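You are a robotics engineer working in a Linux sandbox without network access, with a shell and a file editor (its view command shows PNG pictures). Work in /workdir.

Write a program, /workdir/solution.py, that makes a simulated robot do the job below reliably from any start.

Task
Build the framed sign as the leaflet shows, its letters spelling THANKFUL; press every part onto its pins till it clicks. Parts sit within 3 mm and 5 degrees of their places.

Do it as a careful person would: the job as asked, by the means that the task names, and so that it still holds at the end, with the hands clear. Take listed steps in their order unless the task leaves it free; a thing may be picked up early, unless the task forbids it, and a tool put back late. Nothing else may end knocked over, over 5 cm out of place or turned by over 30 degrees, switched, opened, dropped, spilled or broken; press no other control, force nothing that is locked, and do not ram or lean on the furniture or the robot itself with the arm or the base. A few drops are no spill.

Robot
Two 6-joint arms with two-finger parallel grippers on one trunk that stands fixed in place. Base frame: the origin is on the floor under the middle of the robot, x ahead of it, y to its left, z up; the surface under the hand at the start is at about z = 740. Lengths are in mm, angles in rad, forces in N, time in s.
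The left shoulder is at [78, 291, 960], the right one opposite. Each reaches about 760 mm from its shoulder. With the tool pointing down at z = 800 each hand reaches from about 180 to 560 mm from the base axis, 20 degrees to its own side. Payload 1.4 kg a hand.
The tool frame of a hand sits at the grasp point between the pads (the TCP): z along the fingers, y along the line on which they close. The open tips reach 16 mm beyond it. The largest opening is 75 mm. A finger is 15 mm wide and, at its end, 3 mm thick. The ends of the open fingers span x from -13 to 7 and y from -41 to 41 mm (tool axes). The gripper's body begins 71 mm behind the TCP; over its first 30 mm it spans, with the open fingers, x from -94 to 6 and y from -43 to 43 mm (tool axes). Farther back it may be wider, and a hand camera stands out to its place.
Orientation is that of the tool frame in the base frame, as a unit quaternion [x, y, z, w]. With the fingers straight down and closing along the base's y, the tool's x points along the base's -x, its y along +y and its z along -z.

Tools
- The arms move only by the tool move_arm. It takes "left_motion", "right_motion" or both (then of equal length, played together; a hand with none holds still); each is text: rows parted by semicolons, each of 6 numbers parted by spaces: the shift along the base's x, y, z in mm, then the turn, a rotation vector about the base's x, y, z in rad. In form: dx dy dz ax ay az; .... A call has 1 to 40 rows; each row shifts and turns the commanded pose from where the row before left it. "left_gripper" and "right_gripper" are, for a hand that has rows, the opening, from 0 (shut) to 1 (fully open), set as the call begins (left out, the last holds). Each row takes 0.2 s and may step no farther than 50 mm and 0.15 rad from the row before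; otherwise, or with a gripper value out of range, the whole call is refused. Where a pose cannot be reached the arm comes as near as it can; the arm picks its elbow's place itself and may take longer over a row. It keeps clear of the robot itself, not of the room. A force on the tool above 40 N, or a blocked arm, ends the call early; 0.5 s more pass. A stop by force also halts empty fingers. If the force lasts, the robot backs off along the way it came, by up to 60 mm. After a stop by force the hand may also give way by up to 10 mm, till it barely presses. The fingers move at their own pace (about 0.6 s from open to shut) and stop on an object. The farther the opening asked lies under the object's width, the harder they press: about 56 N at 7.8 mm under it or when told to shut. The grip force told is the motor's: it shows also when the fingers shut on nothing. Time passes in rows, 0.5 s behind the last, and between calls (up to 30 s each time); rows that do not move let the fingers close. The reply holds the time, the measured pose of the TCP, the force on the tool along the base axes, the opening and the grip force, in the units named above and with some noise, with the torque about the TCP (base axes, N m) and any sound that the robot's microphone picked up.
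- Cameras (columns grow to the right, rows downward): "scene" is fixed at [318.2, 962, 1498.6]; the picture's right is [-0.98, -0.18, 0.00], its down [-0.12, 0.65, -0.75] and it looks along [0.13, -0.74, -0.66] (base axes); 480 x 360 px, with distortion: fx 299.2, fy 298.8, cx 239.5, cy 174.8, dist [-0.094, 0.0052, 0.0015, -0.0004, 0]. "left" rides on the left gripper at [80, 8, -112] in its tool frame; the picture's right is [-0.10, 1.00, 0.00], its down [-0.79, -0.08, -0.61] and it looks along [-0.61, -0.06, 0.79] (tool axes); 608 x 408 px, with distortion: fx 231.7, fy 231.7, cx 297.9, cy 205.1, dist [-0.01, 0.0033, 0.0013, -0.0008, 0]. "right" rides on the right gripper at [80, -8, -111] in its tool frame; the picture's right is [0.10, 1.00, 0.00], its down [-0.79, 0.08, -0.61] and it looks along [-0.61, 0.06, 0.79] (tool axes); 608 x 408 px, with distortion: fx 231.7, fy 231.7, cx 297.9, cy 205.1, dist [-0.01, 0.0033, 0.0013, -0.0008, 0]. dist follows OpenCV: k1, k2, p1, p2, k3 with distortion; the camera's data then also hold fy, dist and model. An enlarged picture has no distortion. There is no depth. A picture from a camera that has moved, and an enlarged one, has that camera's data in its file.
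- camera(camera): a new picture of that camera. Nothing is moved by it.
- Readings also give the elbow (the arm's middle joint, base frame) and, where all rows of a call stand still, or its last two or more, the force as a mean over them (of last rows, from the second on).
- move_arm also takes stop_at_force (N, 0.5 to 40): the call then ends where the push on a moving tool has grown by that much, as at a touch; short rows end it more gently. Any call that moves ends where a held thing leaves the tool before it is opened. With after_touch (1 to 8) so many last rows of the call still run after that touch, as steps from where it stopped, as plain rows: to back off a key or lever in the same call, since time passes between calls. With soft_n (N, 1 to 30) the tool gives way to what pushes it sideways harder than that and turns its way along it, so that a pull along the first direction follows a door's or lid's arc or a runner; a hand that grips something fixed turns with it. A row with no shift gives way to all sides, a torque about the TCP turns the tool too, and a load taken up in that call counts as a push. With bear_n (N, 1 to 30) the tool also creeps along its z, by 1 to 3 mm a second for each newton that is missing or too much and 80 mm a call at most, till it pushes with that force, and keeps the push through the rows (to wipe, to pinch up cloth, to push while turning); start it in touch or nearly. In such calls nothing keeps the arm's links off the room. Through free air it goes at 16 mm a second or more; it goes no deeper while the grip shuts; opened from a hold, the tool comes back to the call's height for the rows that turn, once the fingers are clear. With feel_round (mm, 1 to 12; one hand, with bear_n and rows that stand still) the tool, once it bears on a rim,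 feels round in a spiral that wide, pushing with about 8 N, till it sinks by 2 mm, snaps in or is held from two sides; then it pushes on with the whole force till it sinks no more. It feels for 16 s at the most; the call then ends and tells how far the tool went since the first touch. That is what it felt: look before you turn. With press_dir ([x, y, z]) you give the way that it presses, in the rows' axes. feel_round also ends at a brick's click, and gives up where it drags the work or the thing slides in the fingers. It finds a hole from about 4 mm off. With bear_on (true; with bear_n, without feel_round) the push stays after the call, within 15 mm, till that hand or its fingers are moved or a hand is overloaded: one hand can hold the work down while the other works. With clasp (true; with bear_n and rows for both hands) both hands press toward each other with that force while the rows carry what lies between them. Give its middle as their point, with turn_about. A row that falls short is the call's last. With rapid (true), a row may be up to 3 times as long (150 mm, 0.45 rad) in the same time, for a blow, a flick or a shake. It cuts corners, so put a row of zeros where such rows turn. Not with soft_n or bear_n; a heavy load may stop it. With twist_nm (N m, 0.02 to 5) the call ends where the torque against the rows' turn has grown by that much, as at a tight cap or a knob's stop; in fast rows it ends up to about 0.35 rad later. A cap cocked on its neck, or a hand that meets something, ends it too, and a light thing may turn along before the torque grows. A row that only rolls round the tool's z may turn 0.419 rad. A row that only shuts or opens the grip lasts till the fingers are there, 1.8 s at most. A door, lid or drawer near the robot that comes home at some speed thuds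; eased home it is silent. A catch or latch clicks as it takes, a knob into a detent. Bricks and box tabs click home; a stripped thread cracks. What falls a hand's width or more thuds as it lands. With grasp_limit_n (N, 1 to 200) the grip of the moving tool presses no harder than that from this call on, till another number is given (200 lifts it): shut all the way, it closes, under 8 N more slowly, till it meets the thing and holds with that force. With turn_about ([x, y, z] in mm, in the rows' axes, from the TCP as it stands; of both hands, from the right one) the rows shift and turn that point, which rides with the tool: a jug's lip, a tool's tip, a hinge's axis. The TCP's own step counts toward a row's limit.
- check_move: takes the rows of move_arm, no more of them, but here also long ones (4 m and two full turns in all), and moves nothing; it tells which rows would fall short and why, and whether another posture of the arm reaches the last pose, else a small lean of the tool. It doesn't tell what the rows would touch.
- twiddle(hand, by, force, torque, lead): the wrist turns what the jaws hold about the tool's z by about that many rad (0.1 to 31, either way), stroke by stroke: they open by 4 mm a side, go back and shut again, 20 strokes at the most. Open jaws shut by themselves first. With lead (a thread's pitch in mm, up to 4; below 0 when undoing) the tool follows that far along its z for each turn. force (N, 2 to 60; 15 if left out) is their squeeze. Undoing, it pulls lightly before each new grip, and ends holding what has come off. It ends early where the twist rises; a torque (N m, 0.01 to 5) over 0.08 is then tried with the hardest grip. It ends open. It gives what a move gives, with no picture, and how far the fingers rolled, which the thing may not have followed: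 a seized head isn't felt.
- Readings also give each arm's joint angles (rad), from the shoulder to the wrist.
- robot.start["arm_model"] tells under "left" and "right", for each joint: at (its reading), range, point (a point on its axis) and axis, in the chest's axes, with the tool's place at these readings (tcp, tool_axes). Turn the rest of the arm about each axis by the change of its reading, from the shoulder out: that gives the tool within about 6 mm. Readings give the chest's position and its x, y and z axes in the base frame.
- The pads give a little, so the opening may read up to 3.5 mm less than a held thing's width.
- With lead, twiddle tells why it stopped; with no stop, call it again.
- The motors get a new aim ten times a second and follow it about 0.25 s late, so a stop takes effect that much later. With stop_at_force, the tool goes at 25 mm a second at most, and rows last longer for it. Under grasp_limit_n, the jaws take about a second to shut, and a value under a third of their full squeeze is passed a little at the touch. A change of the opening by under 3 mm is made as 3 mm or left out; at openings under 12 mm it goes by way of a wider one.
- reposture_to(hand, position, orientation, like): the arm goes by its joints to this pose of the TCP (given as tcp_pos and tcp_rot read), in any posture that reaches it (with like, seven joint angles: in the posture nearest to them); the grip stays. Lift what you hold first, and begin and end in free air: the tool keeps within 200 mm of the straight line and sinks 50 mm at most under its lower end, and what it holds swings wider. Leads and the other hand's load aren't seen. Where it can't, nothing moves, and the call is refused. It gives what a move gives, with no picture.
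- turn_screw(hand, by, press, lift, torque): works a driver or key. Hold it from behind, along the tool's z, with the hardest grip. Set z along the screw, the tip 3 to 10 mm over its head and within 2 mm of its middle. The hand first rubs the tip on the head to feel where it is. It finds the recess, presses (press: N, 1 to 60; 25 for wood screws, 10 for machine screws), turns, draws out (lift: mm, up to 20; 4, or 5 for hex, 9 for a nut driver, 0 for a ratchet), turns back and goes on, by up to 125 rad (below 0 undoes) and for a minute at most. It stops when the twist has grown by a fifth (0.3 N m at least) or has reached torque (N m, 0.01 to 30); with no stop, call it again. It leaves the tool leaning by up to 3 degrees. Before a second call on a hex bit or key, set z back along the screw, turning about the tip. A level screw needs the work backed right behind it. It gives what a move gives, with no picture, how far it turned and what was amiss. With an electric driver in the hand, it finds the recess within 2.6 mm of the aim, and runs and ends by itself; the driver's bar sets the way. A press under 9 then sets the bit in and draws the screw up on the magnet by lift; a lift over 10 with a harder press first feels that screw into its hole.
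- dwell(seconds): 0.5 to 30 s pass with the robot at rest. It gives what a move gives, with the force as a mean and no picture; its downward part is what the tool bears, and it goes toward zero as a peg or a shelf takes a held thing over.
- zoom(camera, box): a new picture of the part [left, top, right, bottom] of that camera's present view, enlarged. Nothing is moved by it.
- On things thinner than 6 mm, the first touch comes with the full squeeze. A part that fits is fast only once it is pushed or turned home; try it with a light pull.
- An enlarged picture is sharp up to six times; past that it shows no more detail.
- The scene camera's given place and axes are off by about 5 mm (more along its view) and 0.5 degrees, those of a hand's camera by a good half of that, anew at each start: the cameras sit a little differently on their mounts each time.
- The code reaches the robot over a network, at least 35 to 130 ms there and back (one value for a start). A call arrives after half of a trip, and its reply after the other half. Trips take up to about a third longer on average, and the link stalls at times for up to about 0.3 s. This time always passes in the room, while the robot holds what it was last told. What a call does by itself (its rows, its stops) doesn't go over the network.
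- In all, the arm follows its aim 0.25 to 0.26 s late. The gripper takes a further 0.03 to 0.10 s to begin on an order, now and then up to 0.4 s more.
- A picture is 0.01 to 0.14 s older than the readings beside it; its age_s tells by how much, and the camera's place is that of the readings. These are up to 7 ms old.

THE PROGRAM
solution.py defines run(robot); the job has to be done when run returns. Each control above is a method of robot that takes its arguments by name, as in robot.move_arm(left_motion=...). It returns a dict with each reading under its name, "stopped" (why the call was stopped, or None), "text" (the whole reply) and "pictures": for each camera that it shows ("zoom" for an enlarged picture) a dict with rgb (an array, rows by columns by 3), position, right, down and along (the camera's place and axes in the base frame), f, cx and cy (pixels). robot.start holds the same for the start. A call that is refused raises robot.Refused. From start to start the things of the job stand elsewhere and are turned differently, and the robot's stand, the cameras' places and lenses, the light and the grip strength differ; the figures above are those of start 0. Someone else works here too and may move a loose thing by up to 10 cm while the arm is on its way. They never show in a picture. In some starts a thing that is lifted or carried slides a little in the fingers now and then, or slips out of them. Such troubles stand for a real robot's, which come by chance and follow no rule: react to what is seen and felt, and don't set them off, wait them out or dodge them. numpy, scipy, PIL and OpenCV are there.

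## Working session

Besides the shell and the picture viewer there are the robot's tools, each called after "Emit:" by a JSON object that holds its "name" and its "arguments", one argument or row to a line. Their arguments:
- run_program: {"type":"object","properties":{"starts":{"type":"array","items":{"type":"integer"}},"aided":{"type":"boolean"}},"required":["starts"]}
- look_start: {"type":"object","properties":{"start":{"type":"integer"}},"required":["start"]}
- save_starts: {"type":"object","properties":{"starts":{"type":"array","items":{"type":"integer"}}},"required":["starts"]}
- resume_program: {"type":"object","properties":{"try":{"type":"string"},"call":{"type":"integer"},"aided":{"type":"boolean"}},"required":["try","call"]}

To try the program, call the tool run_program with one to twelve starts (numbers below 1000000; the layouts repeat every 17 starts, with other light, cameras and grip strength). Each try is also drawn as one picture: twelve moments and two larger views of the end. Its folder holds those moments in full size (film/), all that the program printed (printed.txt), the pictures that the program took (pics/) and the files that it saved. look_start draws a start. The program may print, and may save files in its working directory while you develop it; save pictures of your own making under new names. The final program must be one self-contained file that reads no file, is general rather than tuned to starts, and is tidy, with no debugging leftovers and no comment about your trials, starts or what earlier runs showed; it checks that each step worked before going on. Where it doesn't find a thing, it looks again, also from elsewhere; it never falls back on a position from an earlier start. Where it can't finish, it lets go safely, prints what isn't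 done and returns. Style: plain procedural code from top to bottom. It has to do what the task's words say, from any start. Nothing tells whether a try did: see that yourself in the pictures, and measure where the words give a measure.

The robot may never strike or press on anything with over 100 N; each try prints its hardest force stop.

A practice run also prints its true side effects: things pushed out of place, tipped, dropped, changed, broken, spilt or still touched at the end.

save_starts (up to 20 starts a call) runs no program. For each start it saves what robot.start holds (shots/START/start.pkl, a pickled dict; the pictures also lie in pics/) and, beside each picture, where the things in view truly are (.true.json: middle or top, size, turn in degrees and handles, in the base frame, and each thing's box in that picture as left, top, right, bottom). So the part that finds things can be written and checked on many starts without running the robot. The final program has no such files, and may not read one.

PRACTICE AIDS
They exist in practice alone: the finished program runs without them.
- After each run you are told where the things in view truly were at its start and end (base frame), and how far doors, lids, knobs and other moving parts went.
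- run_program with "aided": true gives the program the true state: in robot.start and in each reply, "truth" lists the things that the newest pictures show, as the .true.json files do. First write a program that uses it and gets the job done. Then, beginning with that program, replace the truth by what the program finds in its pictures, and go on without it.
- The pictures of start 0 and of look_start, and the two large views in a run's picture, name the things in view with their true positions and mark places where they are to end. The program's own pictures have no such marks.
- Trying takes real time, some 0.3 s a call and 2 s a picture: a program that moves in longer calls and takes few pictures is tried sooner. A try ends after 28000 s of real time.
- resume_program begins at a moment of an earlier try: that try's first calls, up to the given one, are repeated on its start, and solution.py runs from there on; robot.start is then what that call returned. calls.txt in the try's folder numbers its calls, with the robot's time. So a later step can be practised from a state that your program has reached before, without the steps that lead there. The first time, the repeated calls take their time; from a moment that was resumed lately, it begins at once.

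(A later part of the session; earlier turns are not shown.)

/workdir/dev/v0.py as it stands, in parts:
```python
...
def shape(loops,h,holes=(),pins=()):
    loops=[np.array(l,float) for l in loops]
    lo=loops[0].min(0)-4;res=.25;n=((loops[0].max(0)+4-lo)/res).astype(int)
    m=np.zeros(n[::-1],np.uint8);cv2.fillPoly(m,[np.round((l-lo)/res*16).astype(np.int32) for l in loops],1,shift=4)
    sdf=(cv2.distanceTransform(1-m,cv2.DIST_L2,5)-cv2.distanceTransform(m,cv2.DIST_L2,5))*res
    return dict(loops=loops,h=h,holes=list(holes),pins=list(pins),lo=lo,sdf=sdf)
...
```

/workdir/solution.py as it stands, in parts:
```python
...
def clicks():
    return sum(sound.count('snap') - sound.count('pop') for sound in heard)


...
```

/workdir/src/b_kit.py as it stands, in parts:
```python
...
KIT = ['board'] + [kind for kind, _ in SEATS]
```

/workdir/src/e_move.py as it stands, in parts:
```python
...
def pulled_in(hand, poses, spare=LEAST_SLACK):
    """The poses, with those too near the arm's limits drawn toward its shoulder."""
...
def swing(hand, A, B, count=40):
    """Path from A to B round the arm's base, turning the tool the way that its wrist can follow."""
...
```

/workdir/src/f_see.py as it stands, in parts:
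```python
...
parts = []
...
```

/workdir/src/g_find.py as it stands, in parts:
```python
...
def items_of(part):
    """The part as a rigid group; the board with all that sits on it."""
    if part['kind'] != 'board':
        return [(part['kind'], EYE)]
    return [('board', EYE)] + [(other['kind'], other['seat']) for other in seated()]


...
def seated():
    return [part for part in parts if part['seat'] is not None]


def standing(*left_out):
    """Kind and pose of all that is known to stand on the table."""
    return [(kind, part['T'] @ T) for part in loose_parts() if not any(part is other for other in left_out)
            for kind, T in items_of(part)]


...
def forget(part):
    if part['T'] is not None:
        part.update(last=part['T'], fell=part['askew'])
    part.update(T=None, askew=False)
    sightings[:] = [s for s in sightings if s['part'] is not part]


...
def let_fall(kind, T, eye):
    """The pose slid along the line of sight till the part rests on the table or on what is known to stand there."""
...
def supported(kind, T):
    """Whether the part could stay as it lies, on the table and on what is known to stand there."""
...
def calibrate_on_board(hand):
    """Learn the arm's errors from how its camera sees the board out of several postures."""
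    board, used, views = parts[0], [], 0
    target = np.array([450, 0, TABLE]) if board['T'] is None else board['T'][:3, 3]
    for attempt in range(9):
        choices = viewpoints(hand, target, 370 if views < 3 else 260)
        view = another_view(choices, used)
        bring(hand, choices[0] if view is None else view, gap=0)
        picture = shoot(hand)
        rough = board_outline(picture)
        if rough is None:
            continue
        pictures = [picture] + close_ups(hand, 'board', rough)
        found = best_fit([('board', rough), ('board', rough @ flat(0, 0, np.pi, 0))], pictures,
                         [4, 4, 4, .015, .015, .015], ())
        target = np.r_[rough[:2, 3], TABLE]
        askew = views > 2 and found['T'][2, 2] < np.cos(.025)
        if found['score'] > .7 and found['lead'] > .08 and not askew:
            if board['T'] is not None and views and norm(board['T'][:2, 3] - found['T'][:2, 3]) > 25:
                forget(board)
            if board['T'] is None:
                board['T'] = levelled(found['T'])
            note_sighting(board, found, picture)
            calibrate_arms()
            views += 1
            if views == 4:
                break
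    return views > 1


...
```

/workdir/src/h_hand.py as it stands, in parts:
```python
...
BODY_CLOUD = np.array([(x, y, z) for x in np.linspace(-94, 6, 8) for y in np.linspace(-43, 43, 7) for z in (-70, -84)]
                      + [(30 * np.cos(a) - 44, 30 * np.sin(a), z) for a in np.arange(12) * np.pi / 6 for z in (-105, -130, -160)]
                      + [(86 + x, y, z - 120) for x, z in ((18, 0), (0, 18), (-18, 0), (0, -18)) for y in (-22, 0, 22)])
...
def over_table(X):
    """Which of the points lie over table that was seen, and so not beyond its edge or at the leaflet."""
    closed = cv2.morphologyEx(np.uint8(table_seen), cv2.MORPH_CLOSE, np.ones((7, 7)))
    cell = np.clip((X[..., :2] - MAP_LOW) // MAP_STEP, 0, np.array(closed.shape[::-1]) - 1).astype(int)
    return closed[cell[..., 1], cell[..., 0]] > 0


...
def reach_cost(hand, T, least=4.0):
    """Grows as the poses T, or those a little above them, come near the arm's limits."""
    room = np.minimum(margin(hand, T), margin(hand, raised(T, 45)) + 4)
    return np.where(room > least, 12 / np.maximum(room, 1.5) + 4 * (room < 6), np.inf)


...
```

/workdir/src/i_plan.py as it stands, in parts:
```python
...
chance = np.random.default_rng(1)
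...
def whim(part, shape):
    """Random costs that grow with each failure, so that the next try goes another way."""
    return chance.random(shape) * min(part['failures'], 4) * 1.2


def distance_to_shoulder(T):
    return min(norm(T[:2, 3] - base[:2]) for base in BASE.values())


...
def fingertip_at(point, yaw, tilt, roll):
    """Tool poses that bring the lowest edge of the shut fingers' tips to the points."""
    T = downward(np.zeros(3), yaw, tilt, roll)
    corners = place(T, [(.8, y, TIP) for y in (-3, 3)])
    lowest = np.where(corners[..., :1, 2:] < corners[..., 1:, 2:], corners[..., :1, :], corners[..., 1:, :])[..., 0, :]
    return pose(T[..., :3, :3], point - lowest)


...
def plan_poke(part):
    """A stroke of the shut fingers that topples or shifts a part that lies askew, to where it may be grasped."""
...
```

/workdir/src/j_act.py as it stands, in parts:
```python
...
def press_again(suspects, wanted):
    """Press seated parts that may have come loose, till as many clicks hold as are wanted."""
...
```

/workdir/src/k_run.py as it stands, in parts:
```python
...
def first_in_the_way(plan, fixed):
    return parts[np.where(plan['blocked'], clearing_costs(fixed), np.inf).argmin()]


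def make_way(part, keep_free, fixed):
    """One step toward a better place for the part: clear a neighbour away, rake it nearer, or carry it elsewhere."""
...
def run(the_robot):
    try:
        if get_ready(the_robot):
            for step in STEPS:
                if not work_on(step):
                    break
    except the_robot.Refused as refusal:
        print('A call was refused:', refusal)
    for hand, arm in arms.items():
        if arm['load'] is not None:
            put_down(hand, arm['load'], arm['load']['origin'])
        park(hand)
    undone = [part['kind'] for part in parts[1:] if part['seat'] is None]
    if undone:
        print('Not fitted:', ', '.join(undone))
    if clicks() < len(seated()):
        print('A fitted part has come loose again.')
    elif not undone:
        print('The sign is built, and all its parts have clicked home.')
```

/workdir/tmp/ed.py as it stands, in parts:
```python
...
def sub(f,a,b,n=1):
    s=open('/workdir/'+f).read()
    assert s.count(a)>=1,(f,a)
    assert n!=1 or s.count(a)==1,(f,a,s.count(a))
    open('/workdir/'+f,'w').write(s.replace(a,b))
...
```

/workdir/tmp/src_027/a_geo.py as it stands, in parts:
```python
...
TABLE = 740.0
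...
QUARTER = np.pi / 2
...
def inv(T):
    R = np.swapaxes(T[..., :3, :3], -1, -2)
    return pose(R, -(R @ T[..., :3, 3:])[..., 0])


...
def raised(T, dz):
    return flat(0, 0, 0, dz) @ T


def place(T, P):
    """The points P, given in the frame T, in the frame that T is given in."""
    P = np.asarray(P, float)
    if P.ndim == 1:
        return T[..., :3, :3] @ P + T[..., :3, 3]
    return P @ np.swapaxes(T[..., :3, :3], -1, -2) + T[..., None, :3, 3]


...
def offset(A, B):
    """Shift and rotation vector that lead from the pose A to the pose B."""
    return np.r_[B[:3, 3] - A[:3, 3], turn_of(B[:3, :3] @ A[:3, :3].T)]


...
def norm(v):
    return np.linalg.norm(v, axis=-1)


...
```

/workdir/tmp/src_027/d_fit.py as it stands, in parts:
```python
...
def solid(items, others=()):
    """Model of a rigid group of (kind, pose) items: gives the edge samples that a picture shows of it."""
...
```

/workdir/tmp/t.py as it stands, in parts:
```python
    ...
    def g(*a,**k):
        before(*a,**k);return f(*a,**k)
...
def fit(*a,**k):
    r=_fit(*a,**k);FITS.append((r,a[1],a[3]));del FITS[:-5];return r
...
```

```bash
cd /workdir; rm -rf tmp/src_029; cp -r src tmp/src_029; cat tmp/ed.py; cat > tmp/e.py <<'P'
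from ed import sub
sub('b_kit', """HEART_SIDE = [(21.1 * np.sin(t) ** 3, 3.3 + 1.32 * (13 * np.cos(t) - 5 * np.cos(2 * t) - 2 * np.cos(3 * t) - np.cos(4 * t)))
""", """HEART_SIDE = [(21.1 * np.sin(t) ** 3,
               3.3 + 1.32 * (13 * np.cos(t) - 5 * np.cos(2 * t) - 2 * np.cos(3 * t) - np.cos(4 * t)))
""")
sub('e_move', '''    """Play each hand's poses, as they are to be read, one a row. The reply of a call that ended early has 'short' set."""''',
 '''    """Play each hand's poses, as they are to be read, one a row. The reply has 'short' set if that ended early."""''')
sub('e_move', """    above = [raised(W, max(TABLE + 58 - place(W, points)[:, 2].mean(), TABLE + 45 - place(W, BODY_CLOUD)[:, 2].min(), 0))
             for W in (start, T)]
    path = swing(hand, *(pulled_in(hand, W[None].copy())[0] if W[2, 3] > E[2, 3] else E for W, E in zip(above, (start, T))))
""", """
    def above(W):
        lift = TABLE + max(58 - place(W, points)[:, 2].mean(), 45 - place(W, BODY_CLOUD)[:, 2].min())
        return pulled_in(hand, raised(W, lift)[None])[0] if lift > 0 else W

    path = swing(hand, above(start), above(T))
""")
sub('g_find', """        if (pixel[core] ** 2).sum() > 300 and empty[core].mean() > .12 \\
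                and fit(solid(items_of(part), standing(part)), part['T'], [3, 3, 3, .01, .01, .02], [picture])['score'] < .6:
            forget(part)
""", """        if (pixel[core] ** 2).sum() > 300 and empty[core].mean() > .12:
            model = solid(items_of(part), standing(part))
            if fit(model, part['T'], [3, 3, 3, .01, .01, .02], [picture])['score'] < .6:
                forget(part)
""")
sub('g_find', """        blobs = [((pixel[blob] ** 2).sum(), blob) for blob in (labels == i for i in range(1, count)) if not tried[blob].all()]
""", """        blobs = [((pixel[blob] ** 2).sum(), blob) for blob in (labels == i for i in range(1, count))
                 if not tried[blob].all()]
""")
sub('g_find', """    leans = [(0, 0)] + [(lean, 2 * np.pi * (i + .5) / count) for lean, count in ((.3, 6), (.62, 10), (1, 12), (1.45, 12))
                        for i in range(count)]
""", """    leans = [(0, 0)] + [(lean, 2 * np.pi * (i + .5) / count)
                        for lean, count in ((.3, 6), (.62, 10), (1, 12), (1.45, 12)) for i in range(count)]
""")
sub('g_find', """    for T in (let_fall(kind, T, eye) for _, T in sorted(matches, key=lambda match: -match[0])[:400] if len(guesses) < 14):
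        if supported(kind, T) and all(norm(offset(T, U) * (1, 1, 0, 18, 18, shape['radius'])) > 10 for U in guesses):
            guesses.append(T)
""", """    for _, T in sorted(matches, key=lambda match: -match[0])[:400]:
        T = let_fall(kind, T, eye)
        if supported(kind, T) and all(norm(offset(T, U) * (1, 1, 0, 18, 18, shape['radius'])) > 10 for U in guesses):
            guesses.append(T)
        if len(guesses) == 14:
            break
""")
sub('g_find', """                    found = fit(solid(items_of(part), standing(part)), part['T'], [2, 2, 2, .006, .006, .008], [picture])
""", """                    model = solid(items_of(part), standing(part))
                    found = fit(model, part['T'], [2, 2, 2, .006, .006, .008], [picture])
""")
sub('g_find', """    parts[:] = [dict(kind=kind, T=None, seat=None, last=None, fell=False, askew=False, tumbled=False, failures=0) for kind in KIT]
""", """    parts[:] = [dict(kind=kind, T=None, seat=None, last=None, fell=False, askew=False, tumbled=False, failures=0)
                for kind in KIT]
""")
sub('h_hand', """        back, outer, rear = (np.interp(-z, (-16, 11.2, 62), values) for values in ((-4.8, -28.5, -72), (3, 7.6, 28), (3, 5, 12)))
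""", """        back, outer, rear = (np.interp(-z, (-16, 11.2, 62), values)
                             for values in ((-4.8, -28.5, -72), (3, 7.6, 28), (3, 5, 12)))
""")
sub('h_hand', """BODY_CLOUD = np.array([(x, y, z) for x in np.linspace(-94, 6, 8) for y in np.linspace(-43, 43, 7) for z in (-70, -84)]
                      + [(30 * np.cos(a) - 44, 30 * np.sin(a), z) for a in np.arange(12) * np.pi / 6 for z in (-105, -130, -160)]
                      + [(86 + x, y, z - 120) for x, z in ((18, 0), (0, 18), (-18, 0), (0, -18)) for y in (-22, 0, 22)])
""", """BODY_CLOUD = np.array(
    [(x, y, z) for x in np.linspace(-94, 6, 8) for y in np.linspace(-43, 43, 7) for z in (-70, -84)]
    + [(30 * np.cos(a) - 44, 30 * np.sin(a), z) for a in np.arange(12) * np.pi / 6 for z in (-105, -130, -160)]
    + [(86 + x, y, z - 120) for x, z in ((18, 0), (0, 18), (-18, 0), (0, -18)) for y in (-22, 0, 22)])
""")
sub('h_hand', """                    seats = abs(x) < 65 and tilt < .5 and ((ahead > -92) & (ahead < 74)).any() and (angle == 0 or kind in ('U', 'heart'))
""", """                    seats = abs(x) < 65 and tilt < .5 and ((ahead > -92) & (ahead < 74)).any() \\
                        and (angle == 0 or kind in ('U', 'heart'))
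""")
sub('h_hand', """    cost = 2 * lean ** 2 + 30 * np.maximum(lean - (.5 if rail else 1.1), 0) + 12 * np.abs(rolls) + (lift + lowest) / 15 \\
        + 50 * ((T @ G)[:, 2, 2] > -.3)
""", """    cost = 2 * lean ** 2 + 30 * np.maximum(lean - (.5 if rail else 1.1), 0) + 12 * np.abs(rolls) \\
        + (lift + lowest) / 15 + 50 * ((T @ G)[:, 2, 2] > -.3)
""")
sub('h_hand', """                cost += tilt ** 2 + 3 * y[2] ** 2 + ((depth - 10) / 5) ** 2 + abs(aside) / 2 + (norm(xy - shape['centre']) / 60) ** 2
""", """                cost += tilt ** 2 + 3 * y[2] ** 2 + ((depth - 10) / 5) ** 2 + abs(aside) / 2 \\
                    + (norm(xy - shape['centre']) / 60) ** 2
""")
sub('h_hand', """OPEN_BY = 14.0
GRASP_KEYS = ('G', 'width', 'opening', 'carry', 'seating', 'release')
GRASPS =""", """GRASPS =""")
sub('h_hand', """'short rail': [13, 19.4], 'board': [12.5]}
""", """'short rail': [13, 19.4], 'board': [12.5]}
OPEN_BY = 14.0
GRASP_KEYS = ('G', 'width', 'opening', 'carry', 'seating', 'release')
""")
sub('i_plan', """    spots = spots[over_table(place(spots, shape['box'][:4] * 1.15)).all(1) & (place(spots, shape['box'])[..., 0].min(1) > 180)]
""", """    spots = spots[over_table(place(spots, shape['box'][:4] * 1.15)).all(1)
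                  & (place(spots, shape['box'])[..., 0].min(1) > 180)]
""")
sub('i_plan', """        + norm(spots[:, :2, 3] - part['T'][:2, 3]) / 250 + np.array([max(distance_to_shoulder(T) - 360, 0) / 50 for T in spots])
""", """        + norm(spots[:, :2, 3] - part['T'][:2, 3]) / 250 \\
        + np.array([max(distance_to_shoulder(T) - 360, 0) / 50 for T in spots])
""")
sub('i_plan', """        onward = np.minimum(onward, (reach_cost(hand, spots[:, None] @ GRASPS[kind]['G'][useful]) + cost[useful]).min(1))
""", """        reaching = reach_cost(hand, spots[:, None] @ GRASPS[kind]['G'][useful])
        onward = np.minimum(onward, (reaching + cost[useful]).min(1))
""")
sub('i_plan', """    holds += [(x - radius * u[0], y - radius * u[1], shape['h'], shape['h'] + height) for x, y, radius, height in shape['pins']]
""", """    holds += [(x - radius * u[0], y - radius * u[1], shape['h'], shape['h'] + height)
              for x, y, radius, height in shape['pins']]
""")
sub('i_plan', """    i, tilt, roll, shallow = (g.ravel() for g in np.meshgrid(
        np.flatnonzero(aside < 2.5 + 3 * min(part['failures'], 3)), [.05, .3, .55, .75, .9, 1.0, 1.06], [-QUARTER, QUARTER], [0, 1]))
""", """    central = np.flatnonzero(aside < 2.5 + 3 * min(part['failures'], 3))
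    i, tilt, roll, shallow = (g.ravel() for g in np.meshgrid(
        central, [.05, .3, .55, .75, .9, 1.0, 1.06], [-QUARTER, QUARTER], [0, 1]))
""")
sub('i_plan', """    return fingertip_at(points, np.arctan2(-pull[1], -pull[0]), tilt, roll), 2 * tilt ** 2 + np.minimum(aside[i] ** 2, 6 + aside[i]) + 4 * shallow
""", """    cost = 2 * tilt ** 2 + np.minimum(aside[i] ** 2, 6 + aside[i]) + 4 * shallow
    return fingertip_at(points, np.arctan2(-pull[1], -pull[0]), tilt, roll), cost
""")
sub('i_plan', """    angle, back, depth, tilt, side, roll = chance.uniform((0, 8, 3, 0, -.8, -QUARTER), (7, 35, 9, .9, .8, QUARTER), (count, 6)).T
""", """    angle, back, depth, tilt, side, roll = chance.uniform(
        (0, 8, 3, 0, -.8, -QUARTER), (7, 35, 9, .9, .8, QUARTER), (count, 6)).T
""")
sub('i_plan', """        return best if cost < 500 and part['failures'] % 4 < 3 else min(plan_poke(part), dict(best, cost=cost + 100), key=cost_of)
""", """        if cost < 500 and part['failures'] % 4 < 3:
            return best
        return min(plan_poke(part), dict(best, cost=cost + 100), key=cost_of)
""")
sub('i_plan', """                        best = dict(cost=so_far + rest, blocked=met[k] | blocked, room=np.vstack([*swept[:k + 1], X[i], room]),
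                                    way=(lengths[k] + 8) * pull, hand=hand, hook=inv(part['T']) @ W[i])
""", """                        best = dict(cost=so_far + rest, blocked=met[k] | blocked, hand=hand,
                                    room=np.vstack([*swept[:k + 1], X[i], room]),
                                    way=(lengths[k] + 8) * pull, hook=inv(part['T']) @ W[i])
""")
sub('i_plan', """            total = 20 * (count - steps) / count + 2 * (steps < count) + cost[:steps].max(initial=0) + grasps['carry'][i] \\
                + whim(board, ())
""", """            total = 20 * (count - steps) / count + 2 * (steps < count) + cost[:steps].max(initial=0) \\
                + grasps['carry'][i] + whim(board, ())
""")
sub('j_act', '''    """Lead the joints so far beyond where they are that the tool pushes straight down; idle is their lead in free air."""''',
 '''    """Lead the joints on till the tool pushes straight down with the force; idle is their lead in free air."""''')
sub('j_act', """                press_again(sorted(seated(), key=lambda other: norm(other['seat'][:3, 3] - seat[:3, 3]))[1:4], before + 1)
""", """                nearest = sorted(seated(), key=lambda other: norm(other['seat'][:3, 3] - seat[:3, 3]))
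                press_again(nearest[1:4], before + 1)
""")
sub('k_run', """        done = len(fixed) < 5 and make_way(first_in_the_way(plan, fixed), np.vstack([keep_free, plan['room']]), fixed + [part])
""", """        room = np.vstack([keep_free, plan['room']])
        done = len(fixed) < 5 and make_way(first_in_the_way(plan, fixed), room, fixed + [part])
""")
P
(cd tmp; python e.py); awk 'length>120{print FILENAME": "FNR": "length}' src/*.py; diff -r src tmp/src_029 | grep -c '^[<>]'
```

```text
import re
def sub(f,a,b,n=1):
    s=open('/workdir/'+f).read()
    assert s.count(a)>=1,(f,a)
    assert n!=1 or s.count(a)==1,(f,a,s.count(a))
    open('/workdir/'+f,'w').write(s.replace(a,b))
def setdef(f,name,new):
    s=open('/workdir/'+f).read()
    m=re.search(r'^def %s\(.*?(?=^\S|\Z)'%name,s[:],re.S|re.M)
    assert m,name
    start=m.start();m2=re.compile(r'^\S',re.M).search(s,s.index('\n',start)+1)
    end=m2.start() if m2 else len(s)
    open('/workdir/'+f,'w').write(s[:start]+(new.strip('\n')+('\n\n\n' if m2 else '\n') if new else '')+s[end:])
src/b_kit.py: 73: 124
src/e_move.py: 61: 122
src/e_move.py: 135: 121
src/e_move.py: 137: 124
src/g_find.py: 207: 125
src/g_find.py: 216: 126
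src/g_find.py: 291: 121
src/g_find.py: 335: 122
src/g_find.py: 476: 121
src/g_find.py: 536: 130
src/h_hand.py: 8: 129
src/h_hand.py: 16: 129
src/h_hand.py: 108: 137
src/h_hand.py: 131: 121
src/h_hand.py: 152: 133
src/i_plan.py: 69: 127
src/i_plan.py: 74: 128
src/i_plan.py: 78: 121
src/i_plan.py: 131: 128
src/i_plan.py: 135: 133
src/i_plan.py: 140: 146
src/i_plan.py: 148: 129
src/i_plan.py: 172: 130
src/i_plan.py: 198: 127
src/i_plan.py: 228: 123
src/j_act.py: 40: 122
src/j_act.py: 275: 122
src/k_run.py: 17: 127
0Traceback (most recent call last):
  File "/workdir/tmp/e.py", line 2, in <module>
    sub('b_kit', """HEART_SIDE = [(21.1 * np.sin(t) ** 3, 3.3 + 1.32 * (13 * np.cos(t) - 5 * np.cos(2 * t) - 2 * np.cos(3 * t) - np.cos(4 * t)))
    ~~~^^^^^^^^^^^^^^^^^^^^^^^^^^^^^^^^^^^^^^^^^^^^^^^^^^^^^^^^^^^^^^^^^^^^^^^^^^^^^^^^^^^^^^^^^^^^^^^^^^^^^^^^^^^^^^^^^^^^^^^^^^^^^^^^^^^^^^^^^
    """, """HEART_SIDE = [(21.1 * np.sin(t) ** 3,
    ^^^^^^^^^^^^^^^^^^^^^^^^^^^^^^^^^^^^^^^^^^^^^
                   3.3 + 1.32 * (13 * np.cos(t) - 5 * np.cos(2 * t) - 2 * np.cos(3 * t) - np.cos(4 * t)))
                   ^^^^^^^^^^^^^^^^^^^^^^^^^^^^^^^^^^^^^^^^^^^^^^^^^^^^^^^^^^^^^^^^^^^^^^^^^^^^^^^^^^^^^^
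    """)
    ^^^^
  File "/workdir/tmp/ed.py", line 3, in sub
    s=open('/workdir/'+f).read()
      ~~~~^^^^^^^^^^^^^^^
FileNotFoundError: [Errno 2] No such file or directory: '/workdir/b_kit'
```

```bash
cd /workdir; sed -i -E "s/^sub\('([a-z]_[a-z]+)'/sub('src\/\1.py'/" tmp/e.py; cat >> tmp/e.py <<'P'
sub('src/k_run.py', """    except the_robot.Refused as refusal:
        print('A call was refused:', refusal)
""", """    except Exception as error:
        print('Stopped early:', repr(error))
""")
P
(cd tmp; python e.py); awk 'length>120{print FILENAME": "FNR": "length}' src/*.py; head -c 300 src/b_kit.py; for f in src/*.py; do echo $f; head -3 $f | cat -A | cut -c1-40; done
```

```text
# ---------------------------------------------------------------- the kit
# Each part is an outline with a height, holes (x, y, radius) and pins (x, y, radius, height), in mm.

def rect(a, b):
    return [(-a / 2, -b / 2), (a / 2, -b / 2), (a / 2, b / 2), (-a / 2, b / 2)]


def paired(items):
    src/a_geo.py
from itertools import product$
$
import cv2$
src/b_kit.py
$
# --------------------------------------
# Each part is an outline with a height,
src/c_arm.py
$
# --------------------------------------
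$
src/d_fit.py
$
# --------------------------------------
# A picture holds its pixels, focal leng
src/e_move.py
$
# --------------------------------------
$
src/f_see.py
$
# --------------------------------------
$
src/g_find.py
$
# --------------------------------------
$
src/h_hand.py
$
$
# --------------------------------------
src/i_plan.py
$
$
# --------------------------------------
src/j_act.py
$
$
# --------------------------------------
src/k_run.py
$
$
# --------------------------------------
```

```bash
cd /workdir; python - <<'P'
import glob,re
for f in sorted(glob.glob('src/*.py')):
    s=open(f).read().strip('\n')+'\n'
    if 'a_geo' in f:
        s='''"""Build the framed THANKFUL sign.

The hand cameras and the arms are calibrated on the fingers and the base board, and all parts are found by fitting
their shapes to pictures. The board is slid to where both arms reach it. Then, step by step as in the leaflet, each
part is picked up, lined up over its pins by eye and pressed till it clicks. Lengths are in mm, angles in rad.
"""
'''+s
    else: s='\n\n'+s
    open(f,'w').write(s)
P
cat src/[a-y]_*.py > solution.py; python - <<'P'
import ast,collections,re
s=open('/workdir/solution.py').read();t=ast.parse(s)
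uses=collections.Counter(n.id for n in ast.walk(t) if isinstance(n,ast.Name) and isinstance(n.ctx,ast.Load))
top=[]
for n in t.body:
    if isinstance(n,ast.FunctionDef):top.append(n.name)
    elif isinstance(n,ast.Assign):
        top+=[m.id for x in n.targets for m in ast.walk(x) if isinstance(m,ast.Name)]
print('unused',[n for n in top if not uses[n]])
print('dups',[n for n,c in collections.Counter(top).items() if c>1])
for f in t.body:
    if isinstance(f,ast.FunctionDef):
        ld={n.id for n in ast.walk(f) if isinstance(n,ast.Name) and isinstance(n.ctx,ast.Load)}
        st={n.id for n in ast.walk(f) if isinstance(n,ast.Name) and isinstance(n.ctx,ast.Store)}|{a.arg for n in ast.walk(f) if isinstance(n,ast.arguments) for a in n.args}
        u=st-ld-{'_'}
        if u:print(f.name,'unused locals',u)
        import builtins
        und=ld-st-set(top)-set(dir(builtins))-{'np','cv2','Rotation','least_squares','product'}-{n.name for n in ast.walk(f) if isinstance(n,ast.FunctionDef)}-{a.kwarg.arg for a in ast.walk(f) if isinstance(a,ast.arguments) and a.kwarg}-{a.vararg.arg for a in ast.walk(f) if isinstance(a,ast.arguments) and a.vararg}
        if und:print(f.name,'undefined',und)
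print(re.findall(r'\n\n\n\n',s), len(s.split('\n')))
P
python -c "import solution"; cat dev/mock.py | head -60; grep -n '#' solution.py | grep -v -- '------'
```

```text
unused ['run']
dups []
calibrate_on_board unused locals {'attempt'}
run undefined {'error'}
[] 2259
"""Planner alone, with actions that always work."""
import sys,time;sys.path.insert(0,'/workdir/dev')
from replay import *
import solution as S
np.set_printoptions(precision=1,suppress=True)
def draw(name):
    im=cv2.resize(np.uint8(S.table_seen)*40+20,None,fx=5,fy=5,interpolation=cv2.INTER_NEAREST);im=cv2.cvtColor(im,cv2.COLOR_GRAY2BGR)
    for k,T in S.standing():
        P=S.place(T,np.c_[S.SHAPES[k]['loops'][0],0*S.SHAPES[k]['loops'][0][:,0]])[:,:2]-S.MAP_LOW
        cv2.polylines(im,[P.astype(np.int32)],True,(0,255,255),2)
    im=im[100:1700,:800].transpose(1,0,2)[::-1,::-1].copy();cv2.putText(im,name,(10,50),0,1.6,(255,255,255),3);return im
def go(run,verbose=False,jitter=0):
    restore(run);log=[];ims=[draw(run)]
    for p in S.parts:
        p.update(clicked=False,failures=0);S.mark_table(S.place(p['T'],S.SHAPES[p['kind']]['cloud'])[:,:2])
    def note(s):
        log.append(s)
        if verbose:print('  ',s);ims.append(draw(s))
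    def pick_up(hand,part,g):
        T=part['T'];part['T']=None;return dict(part=part,origin=T,g=g)
    def put_down(hand,load,spot):
        load['part']['T']=spot;note('c:'+load['part']['kind']+(' %s %s>%s'%(hand,S.xyz(load['origin']),S.xyz(spot)) if verbose else ''));return True
    def insert(hand,load,seat):
        load['part'].update(seat=seat,clicked=True);note(load['part']['kind'].upper()+(' '+hand if verbose else ''));return True
    def rake(hand,part,hook,way):
        way=way*min(1,(90 if part['kind'] in S.SMALL else 150)/S.norm(way))
        part['T']=S.pose(np.eye(3),way)@part['T']@S.flat(0,0,S.chance.normal()*(.3 if part['kind'] in S.SMALL else .05),0)
        note('r:%s %d t%.1f'%(part['kind'],S.norm(way),np.arccos(-hook[2,2]))+(' %s %s'%(hand,way) if verbose else ''));return True
    def slide(holds,path):
        S.parts[0]['T']=path[-1];note('slide '+S.xyz(path[-1])+(' %s'%[S.xyz(h['G']) for h in holds.values()] if verbose else ''));return True
    S.pick_up,S.put_down,S.insert,S.rake,S.slide_board=pick_up,put_down,insert,rake,slide
    S.find_missing=lambda *a:True;S.clicks=lambda:99
    t=time.time();ok=all(S.work_on(step) for step in S.STEPS)
    print(run,ok,'%.0fs'%(time.time()-t),'carries',sum(l[:2]=='c:' for l in log),'rakes',sum(l[:2]=='r:' for l in log),'fail',[(p['kind'],p['failures']) for p in S.parts if p['failures']])
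    if not verbose:print('    ',', '.join(log))
    return ims+[draw('end')]
if __name__=='__main__':
    import glob
    from mont import montage
    v=len(sys.argv)==2;ims=[]
    for s in sys.argv[1:]:
        run=[r for r in sorted(glob.glob('/workdir/runs/*_start%s/*.pkl'%s),key=lambda r:(-int(r.split('/')[-2][:3]),r)) if 'log' not in r and r.split('/')[-2][:3]>='012' and all(p['T'] is not None and p['seat'] is None for p in pickle.load(open(r,'rb'))['parts'])]
        if not run:print(s,'no state');continue
        run=run[0][14:]
        r=go(run,v);ims+=r if v else [r[0],r[-1]]
    montage(ims[:24],4,'/workdir/tmp/m.png',(440,220))
103:# Each part is an outline with a height, holes (x, y, radius) and pins (x, y, radius, height), in mm.
194:# Parts that fit either way round, and parts that look the same upside down, though they do not click then.
199:# The leaflet's steps: each part with its place on the board (x, y, turn, height of its underside).
200:# The U can be held only by its sides, so it goes in before its neighbours.
222:# Spread of the arm's errors: joint offsets, joint sag, base pose, tool pose.
286:# A picture holds its pixels, focal length f, centre c, camera pose T and a mask of the gripper.
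485:# One finger's silhouette (x, y outward from its pad, z in the tool frame), and convex bodies around the gripper.
494:# Nearer than this to full stretch, the arm takes its own friction for a push and may snap its elbow through.
1474:# Where the pads close on the small parts: x, y, the turn from closing along y, and the width there.
1595:# Costs are in rough units of effort and risk; clearing one part out of the way counts about 6.
1840:# How far above its seat a part first meets its pins or its neighbours.
```

```bash
cd /workdir; sed -i 's/for attempt in range(9):/for _ in range(9):/' src/g_find.py; cat src/[a-y]_*.py > solution.py; python -c "import solution" && cp solution.py tmp/clean_030.py; df -h /workdir | tail -1; du -sh runs
```

```text
/dev/vda        252G  9.0G   73G  12% /
7.4G	runs
```

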